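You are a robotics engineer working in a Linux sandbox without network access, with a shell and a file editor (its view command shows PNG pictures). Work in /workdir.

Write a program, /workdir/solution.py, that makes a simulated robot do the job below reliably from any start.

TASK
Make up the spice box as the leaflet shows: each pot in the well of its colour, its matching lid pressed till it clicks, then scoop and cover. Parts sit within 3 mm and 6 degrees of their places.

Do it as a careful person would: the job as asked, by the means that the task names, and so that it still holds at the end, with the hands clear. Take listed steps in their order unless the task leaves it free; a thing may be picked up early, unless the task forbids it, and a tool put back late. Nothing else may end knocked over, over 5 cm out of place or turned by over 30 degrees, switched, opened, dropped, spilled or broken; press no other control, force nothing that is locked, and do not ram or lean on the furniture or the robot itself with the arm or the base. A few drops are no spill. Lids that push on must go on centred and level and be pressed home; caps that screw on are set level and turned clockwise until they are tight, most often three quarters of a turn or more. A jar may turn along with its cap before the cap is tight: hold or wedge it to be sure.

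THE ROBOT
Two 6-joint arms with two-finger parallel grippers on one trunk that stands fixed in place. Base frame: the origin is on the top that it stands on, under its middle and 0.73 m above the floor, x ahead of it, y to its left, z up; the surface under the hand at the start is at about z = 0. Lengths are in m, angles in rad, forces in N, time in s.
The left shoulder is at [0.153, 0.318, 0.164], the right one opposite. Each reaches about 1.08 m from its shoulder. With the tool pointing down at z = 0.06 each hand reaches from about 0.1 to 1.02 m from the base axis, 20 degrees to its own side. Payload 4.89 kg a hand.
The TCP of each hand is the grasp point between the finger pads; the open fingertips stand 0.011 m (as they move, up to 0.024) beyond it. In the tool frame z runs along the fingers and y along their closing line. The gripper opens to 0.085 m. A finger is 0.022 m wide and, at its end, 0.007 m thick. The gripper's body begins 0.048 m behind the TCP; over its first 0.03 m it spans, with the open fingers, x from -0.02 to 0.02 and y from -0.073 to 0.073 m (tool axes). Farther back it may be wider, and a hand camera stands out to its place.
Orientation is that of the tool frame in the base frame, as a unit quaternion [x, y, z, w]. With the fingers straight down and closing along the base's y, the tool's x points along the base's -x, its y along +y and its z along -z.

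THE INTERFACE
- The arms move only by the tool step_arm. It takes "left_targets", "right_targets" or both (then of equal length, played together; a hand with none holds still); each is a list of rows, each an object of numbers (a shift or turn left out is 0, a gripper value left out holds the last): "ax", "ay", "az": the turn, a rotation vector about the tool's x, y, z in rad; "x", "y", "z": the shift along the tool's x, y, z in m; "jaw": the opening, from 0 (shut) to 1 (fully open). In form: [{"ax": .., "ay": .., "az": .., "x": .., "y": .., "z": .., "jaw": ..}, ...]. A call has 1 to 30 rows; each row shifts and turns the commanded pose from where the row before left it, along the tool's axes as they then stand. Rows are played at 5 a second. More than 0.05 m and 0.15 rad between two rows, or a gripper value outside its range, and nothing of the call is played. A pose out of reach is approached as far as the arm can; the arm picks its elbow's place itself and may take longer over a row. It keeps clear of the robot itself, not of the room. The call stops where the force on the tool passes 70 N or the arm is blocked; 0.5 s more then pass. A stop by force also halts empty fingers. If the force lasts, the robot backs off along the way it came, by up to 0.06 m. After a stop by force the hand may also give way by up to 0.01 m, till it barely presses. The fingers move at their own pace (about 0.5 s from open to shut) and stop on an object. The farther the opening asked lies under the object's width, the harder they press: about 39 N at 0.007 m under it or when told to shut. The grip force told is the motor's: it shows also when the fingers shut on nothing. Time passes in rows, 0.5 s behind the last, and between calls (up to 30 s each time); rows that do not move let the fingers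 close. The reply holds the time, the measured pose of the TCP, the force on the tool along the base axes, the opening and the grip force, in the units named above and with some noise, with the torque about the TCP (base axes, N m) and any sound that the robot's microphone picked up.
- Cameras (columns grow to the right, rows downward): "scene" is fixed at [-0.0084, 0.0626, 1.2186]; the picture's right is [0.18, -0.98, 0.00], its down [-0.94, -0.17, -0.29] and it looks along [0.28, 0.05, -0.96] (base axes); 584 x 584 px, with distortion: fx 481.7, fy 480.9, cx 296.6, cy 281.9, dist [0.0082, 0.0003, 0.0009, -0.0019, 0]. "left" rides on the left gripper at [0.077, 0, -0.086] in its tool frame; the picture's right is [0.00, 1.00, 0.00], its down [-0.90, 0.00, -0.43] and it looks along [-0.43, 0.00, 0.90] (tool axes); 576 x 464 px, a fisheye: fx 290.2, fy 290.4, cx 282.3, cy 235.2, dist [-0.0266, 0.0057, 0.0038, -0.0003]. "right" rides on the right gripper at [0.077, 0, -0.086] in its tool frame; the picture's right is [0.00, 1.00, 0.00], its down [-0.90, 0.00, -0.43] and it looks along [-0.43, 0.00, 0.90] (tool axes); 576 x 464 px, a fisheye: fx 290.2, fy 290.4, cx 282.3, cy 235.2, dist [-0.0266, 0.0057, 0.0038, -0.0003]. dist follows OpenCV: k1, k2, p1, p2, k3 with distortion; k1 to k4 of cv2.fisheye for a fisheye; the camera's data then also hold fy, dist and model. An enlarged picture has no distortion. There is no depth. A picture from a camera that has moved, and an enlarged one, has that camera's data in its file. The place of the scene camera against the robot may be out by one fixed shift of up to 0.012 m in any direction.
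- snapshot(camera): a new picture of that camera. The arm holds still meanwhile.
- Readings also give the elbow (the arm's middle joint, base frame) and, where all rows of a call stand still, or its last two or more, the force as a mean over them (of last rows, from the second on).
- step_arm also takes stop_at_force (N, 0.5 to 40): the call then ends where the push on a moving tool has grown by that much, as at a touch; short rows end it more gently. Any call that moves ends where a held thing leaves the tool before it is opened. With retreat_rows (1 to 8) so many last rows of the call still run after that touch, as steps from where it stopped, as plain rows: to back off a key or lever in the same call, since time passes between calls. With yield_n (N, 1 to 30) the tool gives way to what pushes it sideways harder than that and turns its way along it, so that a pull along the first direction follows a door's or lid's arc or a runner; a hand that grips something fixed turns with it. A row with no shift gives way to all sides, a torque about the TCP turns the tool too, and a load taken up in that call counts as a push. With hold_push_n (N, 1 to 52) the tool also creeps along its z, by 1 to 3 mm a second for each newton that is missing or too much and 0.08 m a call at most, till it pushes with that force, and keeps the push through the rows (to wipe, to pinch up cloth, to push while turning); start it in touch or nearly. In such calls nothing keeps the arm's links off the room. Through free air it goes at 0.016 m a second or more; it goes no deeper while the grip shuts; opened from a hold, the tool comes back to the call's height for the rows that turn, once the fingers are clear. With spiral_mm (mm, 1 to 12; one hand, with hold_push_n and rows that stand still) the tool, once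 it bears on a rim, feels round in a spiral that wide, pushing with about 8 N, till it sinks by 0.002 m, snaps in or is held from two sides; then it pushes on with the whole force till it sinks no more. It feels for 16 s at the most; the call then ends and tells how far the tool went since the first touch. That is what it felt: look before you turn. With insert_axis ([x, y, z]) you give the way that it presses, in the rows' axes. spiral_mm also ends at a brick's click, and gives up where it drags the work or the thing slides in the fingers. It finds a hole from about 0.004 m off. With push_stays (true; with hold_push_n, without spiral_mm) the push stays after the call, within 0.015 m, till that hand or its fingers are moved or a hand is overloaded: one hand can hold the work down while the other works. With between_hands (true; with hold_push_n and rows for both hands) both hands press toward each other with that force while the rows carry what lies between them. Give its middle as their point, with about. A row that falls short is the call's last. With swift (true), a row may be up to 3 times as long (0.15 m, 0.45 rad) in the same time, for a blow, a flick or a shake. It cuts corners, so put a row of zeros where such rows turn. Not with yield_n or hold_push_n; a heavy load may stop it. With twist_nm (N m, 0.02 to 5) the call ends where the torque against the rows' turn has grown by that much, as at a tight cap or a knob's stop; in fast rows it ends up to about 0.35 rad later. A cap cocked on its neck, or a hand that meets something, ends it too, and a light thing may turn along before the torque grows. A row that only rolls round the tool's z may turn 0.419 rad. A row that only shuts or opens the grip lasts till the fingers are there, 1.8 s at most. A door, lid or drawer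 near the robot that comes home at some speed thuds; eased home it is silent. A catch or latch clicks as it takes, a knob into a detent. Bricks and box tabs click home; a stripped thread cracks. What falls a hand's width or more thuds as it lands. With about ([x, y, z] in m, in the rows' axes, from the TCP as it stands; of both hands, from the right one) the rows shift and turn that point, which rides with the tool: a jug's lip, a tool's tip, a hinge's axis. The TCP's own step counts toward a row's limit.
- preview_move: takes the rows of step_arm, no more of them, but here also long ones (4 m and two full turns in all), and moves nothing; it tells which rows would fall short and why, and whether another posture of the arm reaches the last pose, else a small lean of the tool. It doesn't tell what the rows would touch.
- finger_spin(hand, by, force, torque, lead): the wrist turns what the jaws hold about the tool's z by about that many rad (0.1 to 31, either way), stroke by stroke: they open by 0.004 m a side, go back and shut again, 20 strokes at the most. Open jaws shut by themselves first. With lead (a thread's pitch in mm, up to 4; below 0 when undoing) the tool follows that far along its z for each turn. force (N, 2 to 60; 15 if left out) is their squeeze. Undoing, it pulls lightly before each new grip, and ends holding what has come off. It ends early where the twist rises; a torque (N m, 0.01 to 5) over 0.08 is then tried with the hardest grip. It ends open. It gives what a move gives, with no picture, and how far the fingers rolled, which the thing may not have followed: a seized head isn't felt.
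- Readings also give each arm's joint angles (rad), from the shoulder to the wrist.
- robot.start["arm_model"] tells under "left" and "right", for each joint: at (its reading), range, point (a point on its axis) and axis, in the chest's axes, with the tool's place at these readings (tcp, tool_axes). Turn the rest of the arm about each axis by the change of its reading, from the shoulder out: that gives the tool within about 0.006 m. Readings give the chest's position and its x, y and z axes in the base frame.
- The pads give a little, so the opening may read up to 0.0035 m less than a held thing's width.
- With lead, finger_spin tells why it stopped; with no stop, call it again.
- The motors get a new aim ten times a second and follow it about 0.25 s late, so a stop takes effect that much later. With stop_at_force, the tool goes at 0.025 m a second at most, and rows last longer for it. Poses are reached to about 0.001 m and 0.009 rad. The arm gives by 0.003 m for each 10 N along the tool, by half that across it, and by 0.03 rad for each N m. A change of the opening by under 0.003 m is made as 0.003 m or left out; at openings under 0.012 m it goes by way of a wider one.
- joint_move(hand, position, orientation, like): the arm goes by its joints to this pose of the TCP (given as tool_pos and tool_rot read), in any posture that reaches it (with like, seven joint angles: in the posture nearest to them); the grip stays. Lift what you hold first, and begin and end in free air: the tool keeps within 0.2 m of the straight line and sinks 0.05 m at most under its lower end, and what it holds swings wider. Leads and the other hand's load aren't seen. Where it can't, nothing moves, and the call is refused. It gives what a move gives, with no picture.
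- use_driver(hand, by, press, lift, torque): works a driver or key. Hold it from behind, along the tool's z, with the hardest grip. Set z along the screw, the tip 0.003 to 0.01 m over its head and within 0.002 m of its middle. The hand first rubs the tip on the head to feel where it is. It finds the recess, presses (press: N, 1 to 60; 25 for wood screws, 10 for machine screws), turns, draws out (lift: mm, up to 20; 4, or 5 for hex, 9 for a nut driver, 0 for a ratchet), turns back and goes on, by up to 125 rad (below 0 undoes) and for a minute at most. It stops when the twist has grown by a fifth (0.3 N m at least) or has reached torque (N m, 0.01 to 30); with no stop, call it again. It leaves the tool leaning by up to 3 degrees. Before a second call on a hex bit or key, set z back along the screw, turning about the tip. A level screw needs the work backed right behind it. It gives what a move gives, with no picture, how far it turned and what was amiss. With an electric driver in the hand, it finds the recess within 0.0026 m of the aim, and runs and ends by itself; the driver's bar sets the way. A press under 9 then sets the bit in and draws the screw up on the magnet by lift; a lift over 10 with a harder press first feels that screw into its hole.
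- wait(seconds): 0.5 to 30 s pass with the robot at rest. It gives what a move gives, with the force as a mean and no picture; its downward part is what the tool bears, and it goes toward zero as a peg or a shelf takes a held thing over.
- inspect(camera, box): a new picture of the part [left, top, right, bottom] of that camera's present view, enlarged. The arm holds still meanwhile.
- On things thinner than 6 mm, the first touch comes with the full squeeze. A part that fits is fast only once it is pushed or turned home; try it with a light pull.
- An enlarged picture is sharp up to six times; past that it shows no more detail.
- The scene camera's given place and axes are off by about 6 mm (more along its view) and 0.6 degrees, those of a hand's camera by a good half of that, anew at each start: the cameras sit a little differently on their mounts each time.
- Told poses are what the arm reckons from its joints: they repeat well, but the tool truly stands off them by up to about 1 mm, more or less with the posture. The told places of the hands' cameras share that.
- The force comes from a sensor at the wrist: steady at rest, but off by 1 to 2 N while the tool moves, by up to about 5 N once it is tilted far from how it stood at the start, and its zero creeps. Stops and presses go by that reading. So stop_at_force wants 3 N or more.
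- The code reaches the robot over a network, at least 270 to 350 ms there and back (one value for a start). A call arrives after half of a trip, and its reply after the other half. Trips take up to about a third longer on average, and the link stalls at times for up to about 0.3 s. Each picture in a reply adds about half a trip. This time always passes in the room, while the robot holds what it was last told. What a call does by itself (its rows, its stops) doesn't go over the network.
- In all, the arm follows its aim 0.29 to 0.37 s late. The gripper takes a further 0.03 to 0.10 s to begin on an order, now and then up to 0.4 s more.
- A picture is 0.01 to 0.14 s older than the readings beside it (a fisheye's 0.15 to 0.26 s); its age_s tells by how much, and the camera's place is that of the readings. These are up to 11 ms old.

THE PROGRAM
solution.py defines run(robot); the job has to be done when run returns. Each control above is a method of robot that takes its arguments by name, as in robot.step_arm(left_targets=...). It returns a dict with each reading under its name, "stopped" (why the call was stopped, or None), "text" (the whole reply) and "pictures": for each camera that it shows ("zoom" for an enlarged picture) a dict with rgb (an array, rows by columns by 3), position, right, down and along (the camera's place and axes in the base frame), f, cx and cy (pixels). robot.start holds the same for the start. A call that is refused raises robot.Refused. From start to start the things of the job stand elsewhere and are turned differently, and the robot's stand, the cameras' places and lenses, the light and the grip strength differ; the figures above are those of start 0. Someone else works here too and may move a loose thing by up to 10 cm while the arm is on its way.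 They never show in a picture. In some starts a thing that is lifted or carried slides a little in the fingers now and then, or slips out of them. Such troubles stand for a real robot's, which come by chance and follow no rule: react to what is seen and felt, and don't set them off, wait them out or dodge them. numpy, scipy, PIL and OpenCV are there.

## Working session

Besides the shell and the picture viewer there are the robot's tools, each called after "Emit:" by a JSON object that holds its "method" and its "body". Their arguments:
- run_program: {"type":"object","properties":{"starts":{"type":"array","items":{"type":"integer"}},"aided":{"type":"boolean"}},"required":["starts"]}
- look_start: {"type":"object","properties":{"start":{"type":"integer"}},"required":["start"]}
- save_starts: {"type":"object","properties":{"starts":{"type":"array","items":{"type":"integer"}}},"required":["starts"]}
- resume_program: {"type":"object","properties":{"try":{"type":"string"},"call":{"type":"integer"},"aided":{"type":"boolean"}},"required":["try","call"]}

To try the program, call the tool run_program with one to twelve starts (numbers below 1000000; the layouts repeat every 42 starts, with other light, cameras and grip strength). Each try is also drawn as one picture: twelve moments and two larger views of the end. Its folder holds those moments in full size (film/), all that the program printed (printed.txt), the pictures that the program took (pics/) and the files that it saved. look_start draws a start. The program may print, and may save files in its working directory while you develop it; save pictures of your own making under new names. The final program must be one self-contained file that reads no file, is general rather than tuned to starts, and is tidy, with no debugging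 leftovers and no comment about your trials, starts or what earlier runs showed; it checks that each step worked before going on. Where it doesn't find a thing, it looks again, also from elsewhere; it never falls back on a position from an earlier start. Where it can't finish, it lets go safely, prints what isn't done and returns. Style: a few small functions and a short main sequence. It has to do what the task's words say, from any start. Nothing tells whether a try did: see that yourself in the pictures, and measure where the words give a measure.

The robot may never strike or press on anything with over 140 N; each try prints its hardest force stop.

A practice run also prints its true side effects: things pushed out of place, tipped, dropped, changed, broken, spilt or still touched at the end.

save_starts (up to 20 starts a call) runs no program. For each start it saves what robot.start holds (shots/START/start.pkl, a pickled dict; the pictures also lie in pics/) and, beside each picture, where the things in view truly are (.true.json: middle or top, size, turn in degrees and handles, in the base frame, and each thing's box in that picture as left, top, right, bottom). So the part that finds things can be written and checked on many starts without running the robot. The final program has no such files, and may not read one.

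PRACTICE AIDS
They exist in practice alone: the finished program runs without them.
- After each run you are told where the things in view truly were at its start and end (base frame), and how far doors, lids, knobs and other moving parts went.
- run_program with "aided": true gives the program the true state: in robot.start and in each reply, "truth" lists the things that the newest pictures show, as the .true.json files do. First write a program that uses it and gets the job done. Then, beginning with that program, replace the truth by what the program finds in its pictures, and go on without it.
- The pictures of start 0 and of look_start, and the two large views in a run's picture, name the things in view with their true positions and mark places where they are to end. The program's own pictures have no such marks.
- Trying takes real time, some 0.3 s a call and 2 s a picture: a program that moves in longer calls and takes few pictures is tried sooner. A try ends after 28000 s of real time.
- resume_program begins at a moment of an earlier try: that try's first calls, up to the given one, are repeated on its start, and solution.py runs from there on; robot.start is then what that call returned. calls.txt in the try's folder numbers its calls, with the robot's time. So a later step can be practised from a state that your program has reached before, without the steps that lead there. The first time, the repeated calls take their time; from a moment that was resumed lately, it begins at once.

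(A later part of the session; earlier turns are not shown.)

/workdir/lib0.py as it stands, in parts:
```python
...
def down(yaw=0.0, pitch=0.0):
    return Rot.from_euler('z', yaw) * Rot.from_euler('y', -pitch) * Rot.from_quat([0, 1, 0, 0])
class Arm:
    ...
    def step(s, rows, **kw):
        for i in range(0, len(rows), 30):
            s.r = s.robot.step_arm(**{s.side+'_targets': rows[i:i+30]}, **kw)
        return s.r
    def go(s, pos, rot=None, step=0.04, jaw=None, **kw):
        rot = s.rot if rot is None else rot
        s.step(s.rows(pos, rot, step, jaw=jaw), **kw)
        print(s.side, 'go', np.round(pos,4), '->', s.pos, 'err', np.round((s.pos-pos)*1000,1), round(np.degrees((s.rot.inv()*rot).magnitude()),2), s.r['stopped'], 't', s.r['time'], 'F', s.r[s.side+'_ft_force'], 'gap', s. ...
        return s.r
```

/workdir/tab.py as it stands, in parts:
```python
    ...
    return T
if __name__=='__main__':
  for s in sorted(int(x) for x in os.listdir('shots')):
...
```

Emit:
{"method": "run_program", "body": {"starts": [0]}}

```text
start 0: the program ran to its end; ended at 413 s after 1072 calls; force stops 0; side effects: none; picture: runs/004_start0/film.png
truly, at the start (base frame, m): spice box base middle [0.35, -0.052, 0.013], turned -87.0 degrees; chilli pot middle [0.391, 0.235, 0.024], turned -86.0 degrees; turmeric pot middle [0.301, 0.317, 0.024], turned -86.0 degrees; mint pot middle [0.397, 0.149, 0.024], turned -86.0 degrees; salt pot middle [0.312, 0.143, 0.024], turned -86.0 degrees; cumin pot middle [0.306, 0.23, 0.024], turned -86.0 degrees; pepper pot middle [0.385, 0.322, 0.024], turned -86.0 degrees; spice scoop middle [0.466, 0.24, 0.034], turned -86.0 degrees; spice box cover middle [0.366, -0.334, 0.05], turned -92.0 degrees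; chilli lid middle [0.22, 0.224, 0.016], turned -86.0 degrees; turmeric lid middle [0.201, -0.415, 0.016], turned -92.0 degrees; mint lid middle [0.207, -0.241, 0.016], turned -92.0 degrees; salt lid middle [0.215, 0.311, 0.016], turned -86.0 degrees; cumin lid middle [0.226, 0.137, 0.016], turned -86.0 degrees; pepper lid middle [0.204, -0.328, 0.016], turned -92.0 degrees; spice box leaflet middle [0.634, -0.05, 0.133], turned -90.0 degrees
truly, at the end (base frame, m): spice box base middle [0.35, -0.052, 0.013], turned -87.0 degrees; chilli pot middle [0.391, 0.235, 0.024], turned -86.0 degrees; turmeric pot middle [0.301, 0.317, 0.024], turned -86.0 degrees; mint pot middle [0.397, 0.149, 0.024], turned -86.0 degrees; salt pot middle [0.312, 0.143, 0.024], turned -86.0 degrees; cumin pot middle [0.306, 0.23, 0.024], turned -86.0 degrees; pepper pot middle [0.385, 0.322, 0.024], turned -86.0 degrees; spice scoop middle [0.466, 0.24, 0.034], turned -86.0 degrees; spice box cover middle [0.366, -0.334, 0.05], turned -92.0 degrees; chilli lid middle [0.22, 0.224, 0.016], turned -86.0 degrees; turmeric lid middle [0.201, -0.415, 0.016], turned -92.0 degrees; mint lid middle [0.207, -0.241, 0.016], turned -92.0 degrees; salt lid middle [0.215, 0.311, 0.016], turned -86.0 degrees; cumin lid middle [0.226, 0.137, 0.016], turned -86.0 degrees; pepper lid middle [0.204, -0.328, 0.016], turned -92.0 degrees; spice cover tray middle [0.325, -0.332, 0.006], turned -92.0 degrees
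0  b3 b4 b4 b4 b4 b4 b4 b4 b5 b5 b5 b4 b4 b4 b4 b4 b3
 15  b3 b3 b4 b4 b4 b4 b4 b5 ok ok ok b5 b4 b4 b4 b3 b3
 20  b3 b3 b4 b4 b4 b4 b4 ok ok ok ok ok b5 b4 b4 b3 b3
 25  b3 b3 b4 b4 b4 b5 ok ok ok ok ok ok ok b4 b4 b3 b3
 30  b3 b3 b4 b4 b4 ok ok ok ok ok ok ok ok b5 b4 b3 b3
 35  b3 b3 b4 b4 ok ok ok ok ok ok ok ok ok ok b4 b3 b3
 40  b3 b3 b4 b4 ok ok ok ok ok ok ok ok ok ok b4 b3 b3
 45  b3 b3 b4 b5 ok ok ok ok ok ok ok ok ok ok b4 b3 b3
r 0.2 side 0
right hand would fall short: row 4, 5 (row 4: the arm would meet the robot's body; short by 0.013 m and 0.0 rad; no clear posture reaches the last pose from here; it does with the tool turned by [-0.192, 0.192, 0.0] rad about the base axes)
  0  b4 b4 b4 b4 b4 b4 b4 b4 b4 b4 b4 b4 b4 b4 b4 b4 b4
 10  b4 b4 b4 b4 b4 b4 b4 ok ok ok ok b5 b5 b4 b4 b4 b4
 15  b4 b4 b4 b4 b4 b4 ok ok ok ok ok ok b5 b4 b4 b4 b3
 20  b3 b4 b4 b4 b4 ok ok ok ok ok ok ok ok b5 b4 b4 b3
 25  b3 b4 b4 b4 ok ok ok ok ok ok ok ok ok b5 b4 b4 b3
 30  b3 b3 b4 b4 ok ok ok ok ok ok ok ok ok ok b4 b3 b3
 35  b3 b3 b4 ok ok ok ok ok ok ok ok ok ok ok b4 b3 b3
 40  b3 b3 b4 ok ok ok ok ok ok ok ok ok ok ok b5 b3 b3
 45  b3 b3 b4 ok ok ok ok ok ok ok ok ok ok ok ok b3 b3
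r 0.22 side 0
right hand would fall short: row 5 (row 5: the arm would meet the robot's body; short by 0.019 m and 0.0 rad; no clear posture reaches the last pose from here; it does with the tool turned by [-0.192, 0.192, 0.0] rad about the base axes)
  0  b5 b5 b5 b5 b4 b4 b4 b5 b5 b5 b5 b5 b5 b5 b5 b5 b5
 10  b4 b5 b5 ok b5 ok ok ok ok ok ok ok ok b5 b4 b4 b4
 15  b4 b4 ok ok ok ok ok ok ok ok ok ok ok b5 b4 b4 b4
 20  b4 b4 ok ok ok ok ok ok ok ok ok ok ok ok b4 b4 b3
 25  b4 b4 ok ok ok ok ok ok ok ok ok ok ok ok b5 b4 b3
 30  b3 b4 ok ok ok ok ok ok ok ok ok ok ok ok b5 b4 b3
 35  b3 b4 ok ok ok ok ok ok ok ok ok ok ok ok b5 b4 b3
 40  b3 b4 ok ok ok ok ok ok ok ok ok ok ok ok ok b4 b3
 45  b3 b4 ok ok ok ok ok ok ok ok ok ok ok ok ok b4 b3
r 0.24 side 0
every row is in reach
  0  ok ok ok ok ok ok ok ok ok ok ok ok ok ok ok ok ok
 10  b5 ok ok ok ok ok ok ok ok ok ok ok ok ok b5 b5 b4
 15  b5 ok ok ok ok ok ok ok ok ok ok ok ok ok b5 b4 b4
 20  b4 ok ok ok ok ok ok ok ok ok ok ok ok ok ok b4 b4
 25  b4 ok ok ok ok ok ok ok ok ok ok ok ok ok ok b4 b4
 30  b4 ok ok ok ok ok ok ok ok ok ok ok ok ok ok b4 b3
 35  b4 ok ok ok ok ok ok ok ok ok ok ok ok ok ok b4 b3
 40  b4 ok ok ok ok ok ok ok ok ok ok ok ok ok ok b4 b3
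 45  b4 ok ok ok ok ok ok ok ok ok ok ok ok ok ok b4 b3
```

```bash
cd /workdir; grep -v "^right" runs/004_start0/printed.txt | head -42 | cut -c1-200
```

```text
r 0.125 side 0
  0  b3 b3 b3 b3 b3 b3 b3 b3 b3 b3 b3 b3 b3 b3 b3 b3 b3
 10  b3 b3 b3 b3 b3 b3 b3 b3 b3 b3 b3 b3 b3 b3 b3 b3 b3
 15  b3 b3 b3 b3 b3 b3 b3 b3 b4 b4 b4 b4 b4 b3 b3 b3 b3
 20  b3 b3 b3 b3 b3 b3 b3 b4 b4 b4 b4 b4 b4 b3 b3 b3 b3
 25  b3 b3 b3 b3 b3 b3 b4 b4 b4 b4 b4 b4 b4 b4 b3 b3 b3
 30  b3 b3 b3 b3 b3 b4 b4 ok ok ok ok b4 b4 b4 b3 b3 b3
 35  b3 b3 b3 b3 b3 b4 b4 ok ok ok ok b4 b4 b4 b3 b3 b3
 40  b3 b3 b3 b3 b4 b4 b5 ok ok ok ok b5 b4 b4 b3 b3 b3
 45  b3 b3 b3 b3 b4 b4 b5 ok ok ok ok b5 b4 b4 b4 b3 b3
r 0.14 side 0
  0  b3 b3 b3 b3 b3 b3 b3 b3 b3 b3 b3 b3 b3 b3 b3 b3 b3
 10  b3 b3 b3 b3 b3 b3 b3 b3 b4 b4 b4 b4 b4 b4 b3 b3 b3
 15  b3 b3 b3 b3 b3 b3 b3 b4 b4 b4 b4 b4 b4 b4 b3 b3 b3
 20  b3 b3 b3 b3 b3 b3 b4 b4 b4 b4 b4 b4 b4 b4 b3 b3 b3
 25  b3 b3 b3 b3 b3 b4 b4 b5 ok ok ok b5 b4 b4 b3 b3 b3
 30  b3 b3 b3 b3 b4 b4 b4 ok ok ok ok ok b5 b4 b3 b3 b3
 35  b3 b3 b3 b3 b4 b4 ok ok ok ok ok ok ok b4 b3 b3 b3
 40  b3 b3 b3 b3 b4 b4 ok ok ok ok ok ok ok b5 b4 b3 b3
 45  b3 b3 b3 b4 b4 ok ok ok ok ok ok ok ok ok b4 b3 b3
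r 0.16 side 0
  0  b3 b4 b4 b3 b3 b3 b3 b3 b4 b4 b3 b3 b3 b4 b4 b4 b4
 10  b3 b3 b3 b3 b3 b3 b3 b4 b4 b4 b4 b4 b4 b4 b4 b3 b3
 15  b3 b3 b3 b3 b3 b4 b4 b4 b5 b5 b5 b4 b4 b4 b3 b3 b3
 20  b3 b3 b3 b3 b4 b4 b4 b5 ok ok ok b5 b4 b4 b3 b3 b3
 25  b3 b3 b3 b3 b4 b4 b4 ok ok ok ok ok b5 b4 b4 b3 b3
 30  b3 b3 b3 b4 b4 b4 ok ok ok ok ok ok ok b4 b4 b3 b3
 35  b3 b3 b3 b4 b4 ok ok ok ok ok ok ok ok b5 b4 b3 b3
 40  b3 b3 b3 b4 b4 ok ok ok ok ok ok ok ok ok b4 b3 b3
 45  b3 b3 b3 b4 ok ok ok ok ok ok ok ok ok ok b4 b3 b3
r 0.18 side 0
  0  b4 b4 b4 b4 b4 b3 b3 b4 b4 b4 b4 b4 b4 b4 b4 b4 b4
 10  b3 b4 b4 b4 b4 b4 b4 b4 b5 b5 b5 b4 b4 b4 b4 b4 b3
 15  b3 b3 b4 b4 b4 b4 b4 b5 ok ok ok b5 b4 b4 b4 b3 b3
 20  b3 b3 b4 b4 b4 b4 b4 ok ok ok ok ok b5 b4 b4 b3 b3
 25  b3 b3 b4 b4 b4 b5 ok ok ok ok ok ok ok b4 b4 b3 b3
 30  b3 b3 b4 b4 b4 ok ok ok ok ok ok ok ok b5 b4 b3 b3
 35  b3 b3 b4 b4 ok ok ok ok ok ok ok ok ok ok b4 b3 b3
 40  b3 b3 b4 b4 ok ok ok ok ok ok ok ok ok ok b4 b3 b3
 45  b3 b3 b4 b5 ok ok ok ok ok ok ok ok ok ok b4 b3 b3
r 0.2 side 0
  0  b4 b4 b4 b4 b4 b4 b4 b4 b4 b4 b4 b4 b4 b4 b4 b4 b4
```

```bash
cd /workdir; cat > geo.py <<'E'
import numpy as np, json, cv2
from PIL import Image
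from scipy.spatial.transform import Rotation as Rot
def load(path):
    c=json.load(open(path+'.json')); c={k:(np.array(v) if isinstance(v,list) else v) for k,v in c.items()}
    c['rgb']=np.array(Image.open(path+'.png').convert('RGB')); return c
def project(c,P):
    q=(np.asarray(P,float)-c['position'])@np.array([c['right'],c['down'],c['along']]).T
    if c.get('model')=='fisheye':
        r=np.hypot(q[...,0],q[...,1])+1e-12; t=np.arctan2(r,q[...,2]); k=c['dist']
        s=t*(1+k[0]*t**2+k[1]*t**4+k[2]*t**6+k[3]*t**8)/r
    else: s=1/q[...,2]
    return np.stack([c['f']*q[...,0]*s+c['cx'], c.get('fy',c['f'])*q[...,1]*s+c['cy']],-1)
E
cat lib0.py geo.py > solution.py; cat >> solution.py <<'E'
import pickle
LOG=[]
def shot(A,name,pts=None):
    r=A.robot.snapshot(camera=A.side); p=r['pictures'][A.side]
    LOG.append(dict(name=name,side=A.side,pos=A.pos,rot=A.rot.as_quat(),pic=p,keys=list(r)))
    for (c,h) in pts or []:
        u=project(p,np.array(c)+h*np.array([[1,0,0],[-1,0,0],[0,1,0],[0,-1,0],[.7,.7,0],[-.7,.7,0],[.7,-.7,0],[-.7,-.7,0]]))
        m=(u.min(0)+u.max(0))/2; w=(u.max(0)-u.min(0)).max()/2
        box=[int(max(0,m[0]-w)),int(max(0,m[1]-w)),int(min(576,m[0]+w)),int(min(464,m[1]+w))]
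        z=A.robot.inspect(camera=A.side,box=box)
        LOG.append(dict(name=name+'_z',side=A.side,pos=A.pos,rot=A.rot.as_quat(),pic=z['pictures']['zoom']))
def aim(A,target,dist,yaw,pitch):
    rot=down(yaw,pitch)
    cam=np.array(target)-rot.apply([-0.43,0,0.9])*dist
    A.go(cam-rot.apply([0.077,0,-0.086]),rot); A.step([{}])
def run(robot):
    L, R = Arm(robot,'left'), Arm(robot,'right')
    R.go([0.4,-0.5,0.3], down())
    b=[0.35,-0.052,0.026]
    L.go([0.35,0.2,0.3], down())
    for dist,yaw,pitch in ((0.3,0,0),(0.2,0,0),(0.2,-1.5,0),(0.2,-2.6,0),(0.2,-1.5,-0.44),(0.2,0,-0.44),(0.2,1.2,0),(0.25,0.0,0.4)):
        aim(L,b,dist,yaw,pitch); shot(L,'base',[(b,0.115)])
    L.go([0.35,0.2,0.25], down())
    for nm,t,h in (('salt',[0.312,0.143,0.035],0.04),('cumin lid',[0.226,0.137,0.016],0.035),('scoop',[0.466,0.24,0.035],0.045)):
        for dist,yaw,pitch in ((0.2,0,-0.44),(0.22,0,0.1) if nm!='cumin lid' else (0.22,-1.5,0.1),(0.27,-1.5 if nm!='scoop' else 0,0.55)):
            aim(L,t,dist,yaw,pitch); shot(L,nm,[(t,h)])
    L.go([0.4,0.5,0.3], down())
    t=[0.366,-0.334,0.075]
    for dist,yaw,pitch in ((0.25,0,-0.44),(0.22,0,0),(0.25,1.5,0.0),(0.3,1.5,0.5)):
        aim(R,t,dist,yaw,pitch); shot(R,'cover',[(t,0.125),(t,0.035)])
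    pickle.dump(LOG,open('log.pkl','wb'))
E
```

```text
(no output)
```

Emit:
{"method": "run_program", "body": {"starts": [0], "aided": true}}

```text
start 0: the program ran to its end; ended at 123 s after 92 calls; force stops 0; side effects: none; picture: runs/005_start0/film.png
truly, at the start (base frame, m): spice box base middle [0.35, -0.052, 0.013], turned -87.0 degrees; chilli pot middle [0.391, 0.235, 0.024], turned -86.0 degrees; turmeric pot middle [0.301, 0.317, 0.024], turned -86.0 degrees; mint pot middle [0.397, 0.149, 0.024], turned -86.0 degrees; salt pot middle [0.312, 0.143, 0.024], turned -86.0 degrees; cumin pot middle [0.306, 0.23, 0.024], turned -86.0 degrees; pepper pot middle [0.385, 0.322, 0.024], turned -86.0 degrees; spice scoop middle [0.466, 0.24, 0.034], turned -86.0 degrees; spice box cover middle [0.366, -0.334, 0.05], turned -92.0 degrees; chilli lid middle [0.22, 0.224, 0.016], turned -86.0 degrees; turmeric lid middle [0.201, -0.415, 0.016], turned -92.0 degrees; mint lid middle [0.207, -0.241, 0.016], turned -92.0 degrees; salt lid middle [0.215, 0.311, 0.016], turned -86.0 degrees; cumin lid middle [0.226, 0.137, 0.016], turned -86.0 degrees; pepper lid middle [0.204, -0.328, 0.016], turned -92.0 degrees; spice box leaflet middle [0.634, -0.05, 0.133], turned -90.0 degrees
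truly, at the end (base frame, m): spice box base middle [0.35, -0.052, 0.013], turned -87.0 degrees; chilli pot middle [0.391, 0.235, 0.024], turned -86.0 degrees; turmeric pot middle [0.301, 0.317, 0.024], turned -86.0 degrees; mint pot middle [0.397, 0.149, 0.024], turned -86.0 degrees; salt pot middle [0.312, 0.143, 0.024], turned -86.0 degrees; cumin pot middle [0.306, 0.23, 0.024], turned -86.0 degrees; pepper pot middle [0.385, 0.322, 0.024], turned -86.0 degrees; spice scoop middle [0.466, 0.24, 0.034], turned -86.0 degrees; spice box cover middle [0.366, -0.334, 0.05], turned -92.0 degrees; chilli lid middle [0.22, 0.224, 0.016], turned -86.0 degrees; turmeric lid middle [0.201, -0.415, 0.016], turned -92.0 degrees; mint lid middle [0.207, -0.241, 0.016], turned -92.0 degrees; salt lid middle [0.215, 0.311, 0.016], turned -86.0 degrees; cumin lid middle [0.226, 0.137, 0.016], turned -86.0 degrees; pepper lid middle [0.204, -0.328, 0.016], turned -92.0 degrees; spice cover tray middle [0.325, -0.332, 0.006], turned -92.0 degrees
 0.6, 0.8] gap 0.0853 []
left go [ 0.3523 -0.0838  0.1149] -> [ 0.3523 -0.0841  0.1159] err [ 0.  -0.3  1. ] 0.41 None t 30.5 F [0.7, 0.7, -2.3] gap 0.0853 []
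left go [ 0.3819 -0.052   0.1149] -> [ 0.3817 -0.0524  0.1145] err [-0.2 -0.4 -0.4] 0.12 None t 36.5 F [-0.4, 0.6, 1.8] gap 0.0853 []
left go [ 0.3467 -0.0604  0.12  ] -> [ 0.3474 -0.0599  0.1201] err [0.7 0.5 0.1] 0.23 None t 42.1 F [1.3, 0.3, 0.6] gap 0.0853 []
left go [ 0.2678 -0.052   0.1422] -> [ 0.2673 -0.053   0.1426] err [-0.5 -1.   0.4] 0.52 None t 47.9 F [1.9, 0.5, -1.0] gap 0.0853 []
left go [0.35 0.2  0.25] -> [0.3493 0.2002 0.251 ] err [-0.7  0.2  1. ] 0.47 None t 52.9 F [0.5, 0.1, -0.2] gap 0.0853 []
left go [0.3439 0.143  0.1239] -> [0.3443 0.1438 0.1231] err [ 0.4  0.8 -0.8] 0.63 None t 54.7 F [0.2, 1.0, 1.4] gap 0.0853 []
left go [0.2833 0.143  0.1447] -> [0.2832 0.1423 0.1449] err [-0.1 -0.7  0.2] 0.59 None t 59.2 F [0.8, -0.1, -0.3] gap 0.0853 []
left go [0.3038 0.2581 0.1484] -> [0.3037 0.2584 0.1489] err [-0.1  0.3  0.5] 0.2 None t 65.2 F [-0.1, -0.5, 2.0] gap 0.0853 []
left go [0.2579 0.137  0.1049] -> [0.2576 0.1368 0.1047] err [-0.3 -0.2 -0.2] 0.45 None t 71.6 F [0.1, 0.9, 1.3] gap 0.0853 []
left go [0.224  0.1656 0.1257] -> [0.2244 0.1662 0.1255] err [ 0.4  0.6 -0.2] 0.28 None t 77.8 F [0.9, -0.3, 0.5] gap 0.0853 []
left go [0.2178 0.2521 0.1294] -> [0.2211 0.2131 0.1274] err [  3.3 -39.   -2. ] 11.31 None t 81.8 F [0.3, -0.6, 1.5] gap 0.0853 []
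left go [0.4979 0.24   0.1239] -> [0.4974 0.2401 0.1243] err [-0.5  0.1  0.4] 0.16 None t 88.0 F [-0.9, 0.9, 0.7] gap 0.0853 []
left go [0.4373 0.24   0.1447] -> [0.4377 0.2401 0.1442] err [ 0.4  0.1 -0.5] 0.26 None t 92.5 F [0.9, -0.2, -0.9] gap 0.0853 []
left go [0.3506 0.24   0.1484] -> [0.3511 0.2393 0.1487] err [ 0.5 -0.7  0.3] 0.13 None t 96.7 F [2.1, 0.2, -1.9] gap 0.0853 []
left go [0.4 0.5 0.3] -> [0.3996 0.4995 0.3003] err [-0.4 -0.5  0.3] 0.23 None t 101.6 F [0.3, 0.3, -0.5] gap 0.0853 []
right go [ 0.3976 -0.334   0.2138] -> [ 0.3976 -0.3342  0.213 ] err [-0.  -0.2 -0.8] 0.52 None t 103.7 F [-1.0, -1.1, 0.5] gap 0.0853 []
right go [ 0.3484 -0.334   0.187 ] -> [ 0.3493 -0.3342  0.1865] err [ 0.9 -0.2 -0.5] 0.49 None t 108.5 F [-0.2, 0.1, 0.2] gap 0.0853 []
right go [ 0.3638 -0.3644  0.214 ] -> [ 0.3633 -0.3642  0.2144] err [-0.5  0.2  0.4] 0.14 None t 115.1 F [0.1, 0.4, 0.0] gap 0.0853 []
right go [ 0.3565 -0.4675  0.2115] -> [ 0.3562 -0.4678  0.2118] err [-0.3 -0.3  0.3] 0.23 None t 120.1 F [0.4, -0.8, -0.9] gap 0.0853 []
```

```bash
cd /workdir; python3 - <<'E'
import pickle
from PIL import Image
L=pickle.load(open('runs/005_start0/log.pkl','rb'))
for i,l in enumerate(L): print(i,l['name'],l['pic']['rgb'].shape,round(l['pic']['f']),end='; ')
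def mont(ids,out,cols=3,s=576):
    W=Image.new('RGB',(s*cols,s*((len(ids)+cols-1)//cols)))
    for k,i in enumerate(ids): 
        im=Image.fromarray(L[i]['pic']['rgb']); im.thumbnail((s,s)); W.paste(im,(s*(k%cols),s*(k//cols)))
    W.save(out)
mont([17,19,21,23,25,27,29,31,33],'v/a.png',3,500)
mont([3,11,15,35,36,41,42,44,45],'v/b.png',3,500)
E
```

```text
0 base (464, 576, 3) 290; 1 base_z (576, 576, 3) 699; 2 base (464, 576, 3) 290; 3 base_z (576, 576, 3) 419; 4 base (464, 576, 3) 290; 5 base_z (576, 576, 3) 418; 6 base (464, 576, 3) 290; 7 base_z (576, 576, 3) 428; 8 base (464, 576, 3) 290; 9 base_z (576, 576, 3) 445; 10 base (464, 576, 3) 290; 11 base_z (576, 576, 3) 441; 12 base (464, 576, 3) 290; 13 base_z (576, 576, 3) 420; 14 base (464, 576, 3) 290; 15 base_z (576, 576, 3) 555; 16 salt (464, 576, 3) 290; 17 salt_z (576, 576, 3) 1398; 18 salt (464, 576, 3) 290; 19 salt_z (576, 576, 3) 1567; 20 salt (464, 576, 3) 290; 21 salt_z (576, 576, 3) 1933; 22 cumin lid (464, 576, 3) 290; 23 cumin lid_z (576, 576, 3) 1619; 24 cumin lid (464, 576, 3) 290; 25 cumin lid_z (576, 576, 3) 1786; 26 cumin lid (464, 576, 3) 290; 27 cumin lid_z (576, 576, 3) 1981; 28 scoop (464, 576, 3) 290; 29 scoop_z (576, 576, 3) 1259; 30 scoop (464, 576, 3) 290; 31 scoop_z (576, 576, 3) 1382; 32 scoop (464, 576, 3) 290; 33 scoop_z (576, 576, 3) 1702; 34 cover (464, 576, 3) 290; 35 cover_z (576, 576, 3) 522; 36 cover_z (576, 576, 3) 2035; 37 cover (464, 576, 3) 290; 38 cover_z (576, 576, 3) 421; 39 cover_z (576, 576, 3) 1780; 40 cover (464, 576, 3) 290; 41 cover_z (576, 576, 3) 507; 42 cover_z (576, 576, 3) 2032; 43 cover (464, 576, 3) 290; 44 cover_z (576, 576, 3) 632; 45 cover_z (576, 576, 3) 2149; 
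```

View /workdir/v/a.png

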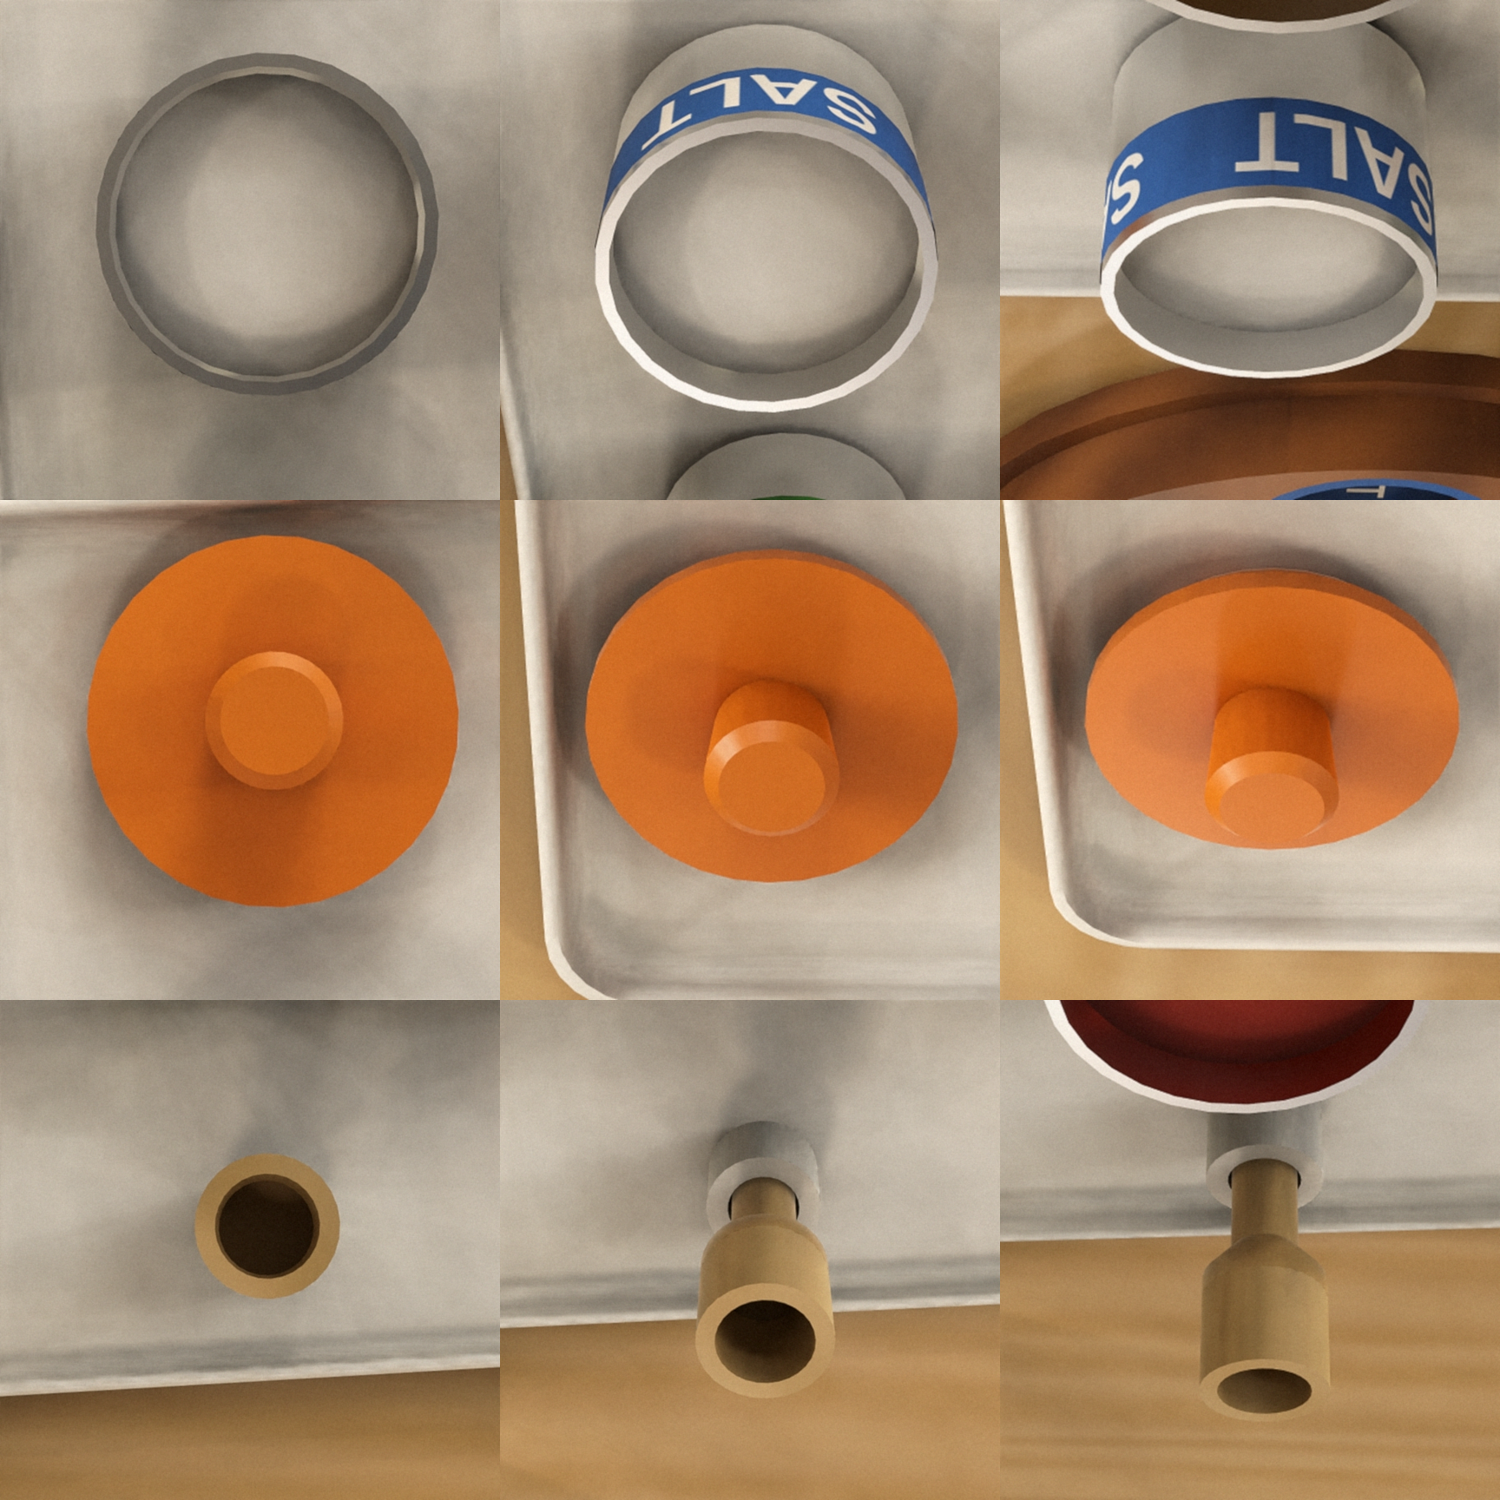

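View /workdir/v/b.png

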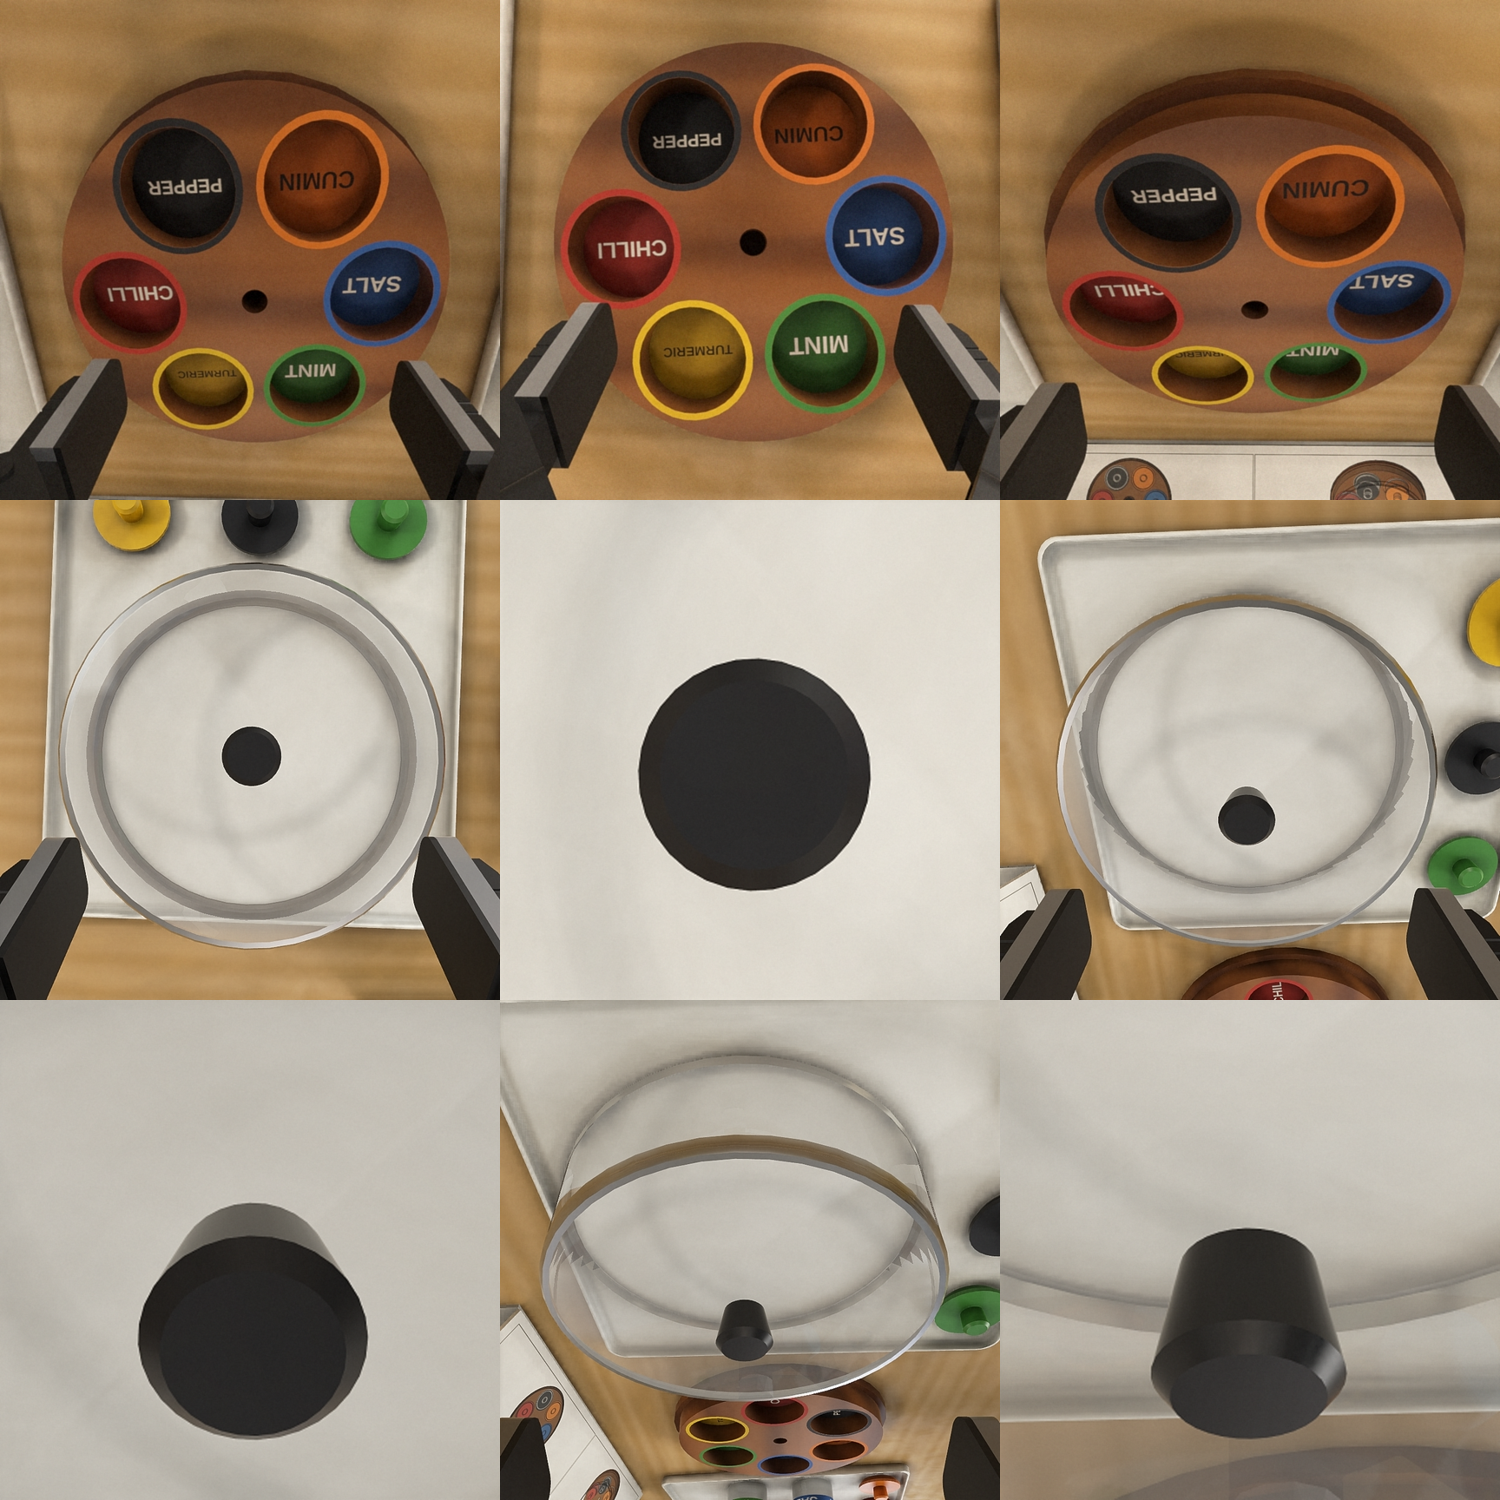

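```bash
cd /workdir; cat > ba.py <<'E'
import pickle, numpy as np, cv2
from geo import *
from scipy.optimize import least_squares
from scipy.ndimage import map_coordinates, gaussian_filter1d
L=pickle.load(open('runs/005_start0/log.pkl','rb'))
def corr(c,m):
    A=np.array([c['right'],c['down'],c['along']]).T
    U,_,Vt=np.linalg.svd(A); A=U@Vt
    B=A@Rot.from_rotvec(m[3:]).as_matrix()
    return {**c,'position':c['position']+A@m[:3],'right':B[:,0],'down':B[:,1],'along':B[:,2]}
def rays(c,uv):
    x=(uv[...,0]-c['cx'])/c['f']; y=(uv[...,1]-c['cy'])/c.get('fy',c['f'])
    if c.get('model')=='fisheye':
        r=np.hypot(x,y)+1e-12; t=r.copy(); k=c['dist']
        for _ in range(6): t=r/(1+k[0]*t**2+k[1]*t**4+k[2]*t**6+k[3]*t**8)
        d=np.stack([x/r*np.sin(t),y/r*np.sin(t),np.cos(t)],-1)
    else: d=np.stack([x,y,np.ones_like(x)],-1)
    return d@np.array([c['right'],c['down'],c['along']])
def onplane(c,uv,z):
    d=rays(c,uv); return c['position']+d*((z-c['position'][2])/d[...,2])[...,None]
def edges(c,ctr,r,w,n=72,sel=None):
    a=np.linspace(0,2*np.pi,n,endpoint=False); s=np.linspace(-w-.001,w+.001,81)
    u=np.stack([np.cos(a),np.sin(a),0*a],-1)
    P=np.array(ctr)+u[:,None]*(r+s)[None,:,None]
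    uv=project(c,P).astype(np.float32)
    im=cv2.remap(c['rgb'].astype(np.float32),uv[...,0],uv[...,1],cv2.INTER_CUBIC)
    g=np.linalg.norm(gaussian_filter1d(im,0.0002/(s[1]-s[0]),axis=1,order=1),axis=2)
    g[:,np.abs(s)>w]=0; k=g.argmax(1); ok=(np.abs(s[k])<w*0.9)&(uv.min((1,2))>0)&(uv[...,0].max(1)<c['rgb'].shape[1])&(uv[...,1].max(1)<c['rgb'].shape[0])
    return uv[np.arange(n),k][ok].astype(float)
def ortho(c,ctr,h,n=600):
    s=np.linspace(h,-h,n); X,Y=np.meshgrid(s,s,indexing='ij')
    uv=project(c,np.stack([X+ctr[0],Y+ctr[1],0*X+ctr[2]],-1)).astype(np.float32)
    return cv2.remap(c['rgb'],uv[...,0],uv[...,1],cv2.INTER_CUBIC)
if __name__=='__main__':
    a=[ortho(L[i]['pic'],[0.35,-0.052,0.026],0.12) for i in (11,9)]
    Image.fromarray(np.hstack(a)).save('v/a.png')
E
python3 ba.py
```

```text
(no output)
```

View /workdir/v/a.png

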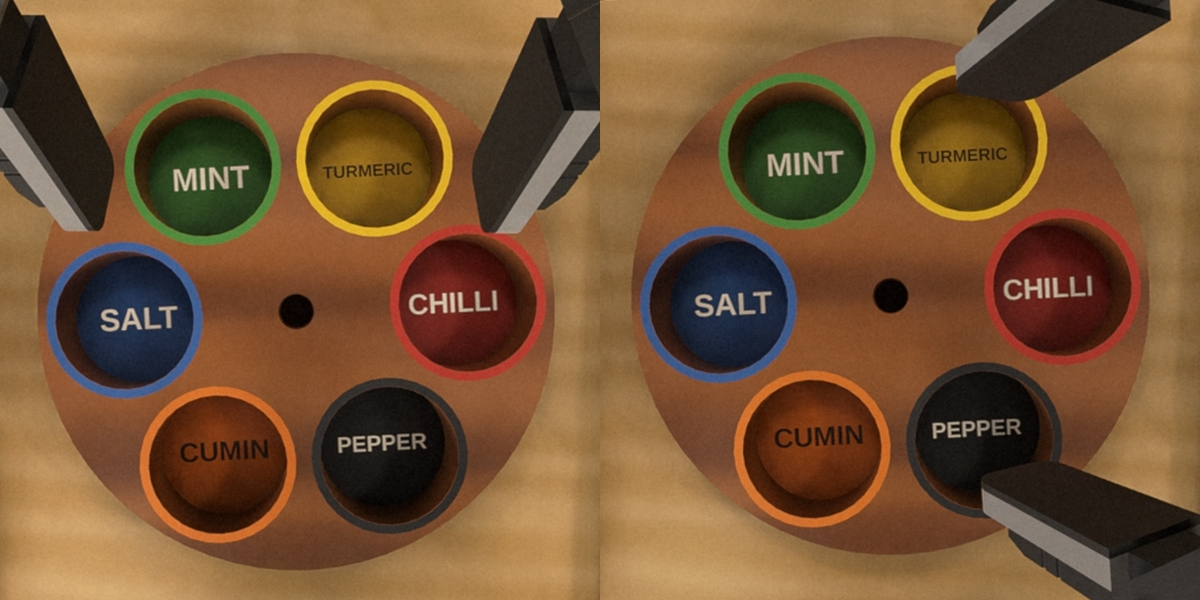

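```bash
cd /workdir; cat > ba2.py <<'E'
from ba import *
def wells(b,RR): 
    a=b[2]+np.arange(6)*np.pi/3+np.pi/2
    return np.stack([b[0]+RR*np.cos(a),b[1]+RR*np.sin(a)],-1)
def coarse(c,b):
    o=cv2.GaussianBlur(ortho(c,[b[0],b[1],0.026],0.12,481).astype(np.float32),(0,0),1.0)
    g=np.sqrt((cv2.Sobel(o,-1,1,0)**2+cv2.Sobel(o,-1,0,1)**2).sum(2)); g=np.minimum(g,60)
    T=np.zeros((421,421),np.float32)
    for w in wells([0,0,b[2]],0.069):
        for r in (0.0272,0.0313): cv2.circle(T,(int(210-w[1]*2000),int(210-w[0]*2000)),int(r*2000),1,1)
    s=cv2.matchTemplate(g,T,cv2.TM_CCORR); i,j=np.unravel_index(s.argmax(),s.shape)
    return np.array([b[0]-(i-30)/2000,b[1]-(j-30)/2000,b[2]])
res={}
for tag,ids in (('zoom',range(1,16,2)),('raw',range(0,16,2))):
    m=np.zeros(6); b=np.array([0.35,-0.052,np.radians(3)]); g=np.array([0.069,0.0272,0.0313,0.007,0.026])
    for it in range(3):
        obs=[]
        for i in ids:
            c=corr(L[i]['pic'],m); bb=coarse(c,b) if it==0 else b
            w=0.0017 if it==0 else 0.001
            for k,wc in enumerate(wells(bb,g[0])):
                for j in (1,2): obs.append((i,k,j,edges(c,[*wc,g[4]],g[j],w)))
            obs.append((i,6,3,edges(c,[*bb[:2],g[4]],g[3],w)))
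        def f(p):
            W=np.vstack([wells(p[6:9],p[9]),p[6:8]]); cs={i:corr(L[i]['pic'],p[:6]) for i in ids}
            return np.concatenate([(np.linalg.norm(onplane(cs[i],uv,p[13])[:,:2]-W[k],axis=1)-p[9+j])*1000 for i,k,j,uv in obs]+[[(p[13]-0.026)*1e5]])
        s=least_squares(f,np.r_[m,b,g],loss='cauchy',f_scale=0.3,x_scale='jac'); m,b,g=s.x[:6],s.x[6:9],s.x[9:]
        print(tag,(m[:3]*1000).round(2),np.degrees(m[3:]).round(3),b[:2].round(5),np.degrees(b[2]).round(2),(g*1000).round(2),'mad',np.median(np.abs(s.fun)).round(3))
    for i in ids:
        c=corr(L[i]['pic'],m)
        def h(p):
            W=np.vstack([wells(p,g[0]),p[:2]])
            return np.concatenate([(np.linalg.norm(onplane(c,uv,p[3])[:,:2]-W[k],axis=1)-g[j])*1000 for ii,k,j,uv in obs if ii==i])
        s=least_squares(h,np.r_[b,g[4]],loss='cauchy',f_scale=0.2,x_scale='jac')
        print('  view',i,((s.x-np.r_[b,g[4]])*1000).round(2),np.median(np.abs(s.fun)).round(3))
    res[tag]=(m,b,g)
pickle.dump(res,open('cal0.pkl','wb'))
E
python3 ba2.py
```

```text
zoom [-2.19  4.1   5.52] [-0.07  -0.06  -0.497] [ 0.3497  -0.05298] 3.41 [66.98 26.81 30.41  6.82 26.14] mad 0.096
zoom [-2.19  4.06  5.76] [-0.075 -0.06  -0.444] [ 0.3497  -0.05298] 3.35 [66.91 26.79 30.38  6.82 26.08] mad 0.097
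zoom [-2.19  4.06  5.75] [-0.076 -0.061 -0.44 ] [ 0.3497  -0.05298] 3.35 [66.91 26.79 30.38  6.82 26.08] mad 0.1
  view 1 [-0.03  0.07 -0.22  0.17] 0.063
  view 3 [0.02 0.02 0.01 0.  ] 0.071
  view 5 [ 0.02 -0.06  0.13  0.07] 0.065
  view 7 [0.11 0.03 0.04 0.09] 0.06
  view 9 [-0.19  0.15  0.11  0.15] 0.059
  view 11 [ 0.1  -0.02  0.26 -0.17] 0.062
  view 13 [-0.14  0.01 -0.12 -0.04] 0.063
  view 15 [ 0.13 -0.12 -0.31 -0.14] 0.086
raw [-2.46  4.13  4.71] [-0.157  0.106 -0.696] [ 0.34968 -0.05299] 3.62 [67.28 26.83 30.58  6.69 26.11] mad 0.178
raw [-2.39  4.03  5.82] [-0.175  0.085 -0.656] [ 0.34969 -0.05298] 3.57 [66.88 26.68 30.4   6.64 26.08] mad 0.178
raw [-2.39  4.    6.  ] [-0.182  0.088 -0.655] [ 0.34969 -0.05298] 3.57 [66.83 26.65 30.37  6.64 26.07] mad 0.186
  view 0 [-0.2   0.07 -1.07  0.21] 0.23
  view 2 [ 0.03  0.01 -0.3  -0.01] 0.159
  view 4 [ 0.06 -0.1   0.08  0.03] 0.142
  view 6 [0.12 0.03 0.29 0.07] 0.139
  view 8 [-0.21  0.13  0.27  0.13] 0.146
  view 10 [ 0.14  0.    0.09 -0.17] 0.144
  view 12 [-0.12  0.04  0.13 -0.05] 0.137
  view 14 [-0.01 -0.15  0.08  0.04] 0.221
```

```bash
cd /workdir; cat > ba3.py <<'E'
from ba import *
m,b,g=pickle.load(open('cal0.pkl','rb'))['zoom']
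def fit(ids,x,y,z,r,w=0.001,m=m,fix=False):
    p=np.array([x,y,z,r])
    for it in range(4):
        obs=[(corr(L[i]['pic'],m),) for i in ids]; obs=[(c,edges(c,p[:3],p[3],w,120)) for c, in obs]
        def f(q): return np.concatenate([(np.linalg.norm(onplane(c,uv,q[2])[:,:2]-q[:2],axis=1)-q[3])*1000 for c,uv in obs])
        s=least_squares(f,p,loss='cauchy',f_scale=0.1,x_scale='jac'); p=s.x
    print(ids,(p*1000).round(2),'mad',np.median(np.abs(s.fun)).round(3)); return p
def profile(ids,ax,rmax,z0,z1,m=m):
    # side-on picture: brightness edges of every circle (r,z), summed over views
    rs=np.arange(0.002,rmax,0.0001); zs=np.arange(z1,z0,-0.0001); a=np.linspace(0,2*np.pi,48,endpoint=False); H=0
    for i in ids:
        c=corr(L[i]['pic'],m); im=cv2.GaussianBlur(c['rgb'].astype(np.float32),(0,0),1)
        G=np.minimum(np.sqrt((cv2.Sobel(im,-1,1,0)**2+cv2.Sobel(im,-1,0,1)**2).sum(2)),40)
        for t in a:
            R_,Z=np.meshgrid(rs,zs); uv=project(c,np.stack([ax[0]+R_*np.cos(t),ax[1]+R_*np.sin(t),Z],-1)).astype(np.float32)
            H=H+cv2.remap(G,uv[...,0],uv[...,1],cv2.INTER_LINEAR)
    return (H/H.max()*255).astype(np.uint8),rs,zs
if __name__=='__main__':
    pot=fit([17,19,21],0.312,0.143,0.044,0.0258,0.0012); fit([17,19,21],*pot[:3],0.0235,0.0008)
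    lid=fit([23,25,27],0.226,0.137,0.013,0.026,0.002)
    sc=fit([29,31,33],0.466,0.24,0.064,0.011,0.0015);  fit([29,31,33],*sc[:3],0.0078,0.001)
    import matplotlib; 
E
python3 ba3.py
```

```text
[17, 19, 21] [311.71 142.62  44.23  25.88] mad 0.107
[17, 19, 21] [311.66 142.64  44.24  23.78] mad 0.046
[23, 25, 27] [225.88 136.99  13.33  25.88] mad 0.074
[29, 31, 33] [466.02 239.83  63.6   11.  ] mad 0.063
[29, 31, 33] [465.98 239.77  63.66   7.9 ] mad 0.05Traceback (most recent call last):
  File "/workdir/ba3.py", line 24, in <module>
    import matplotlib;
    ^^^^^^^^^^^^^^^^^
ModuleNotFoundError: No module named 'matplotlib'
```

```bash
cd /workdir; cat > ba4.py <<'E'
from ba3 import *
def show(ids,ax,circles,m=m):
    out=[]
    for i in ids:
        c=corr(L[i]['pic'],m); im=c['rgb'].copy(); a=np.linspace(0,2*np.pi,48,endpoint=False)
        for r,z in circles:
            for u in project(c,np.stack([ax[0]+r*np.cos(a),ax[1]+r*np.sin(a),z+0*a],-1)): cv2.circle(im,(int(round(u[0])),int(round(u[1]))),1,(0,255,255),-1)
        out.append(im)
    return out
fit([23,25,27],0.22588,0.137,0.0265,0.009,0.001); fit([23,25,27],0.22588,0.137,0.028,0.0072,0.0008)
k=fit([36,39,42,45],0.366,-0.334,0.092,0.015,0.004,m=np.zeros(6))
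o=show([27],[0.22588,0.137],[(0.009,0.013),(0.009,0.026),(0.026,0.010),(0.0235,0.004)])+show([33],[0.466,0.2398],[(0.011,0.042),(0.006,0.036),(0.011,0.02),(0.011,0.004)])+show([21],[0.3117,0.1426],[(0.026,0.004),(0.026,0.024),(0.026,0.041),(0.024,0.034)])
o+=show([15],b,[(0.107,0),(0.107,0.014),(0.1,0.014),(0.1,0.026)])+show([3],[b[0]+0.067*np.cos(b[2]+np.pi/2+np.pi/3),b[1]+0.067*np.sin(b[2]+np.pi/2+np.pi/3)],[(0.0268,0.006)])+show([45],k,[(0.015,0.091),(0.012,0.095),(0.011,0.075)],np.zeros(6))
Image.fromarray(np.vstack([np.hstack(o[:3]),np.hstack(o[3:])])).save('v/a.png')
E
python3 ba4.py
```

```text
[23, 25, 27] [225.93 137.    26.34   8.98] mad 0.05
[23, 25, 27] [225.92 136.99  28.34   6.97] mad 0.046
[36, 39, 42, 45] [ 368.56 -333.41   92.63   15.32] mad 0.289
```

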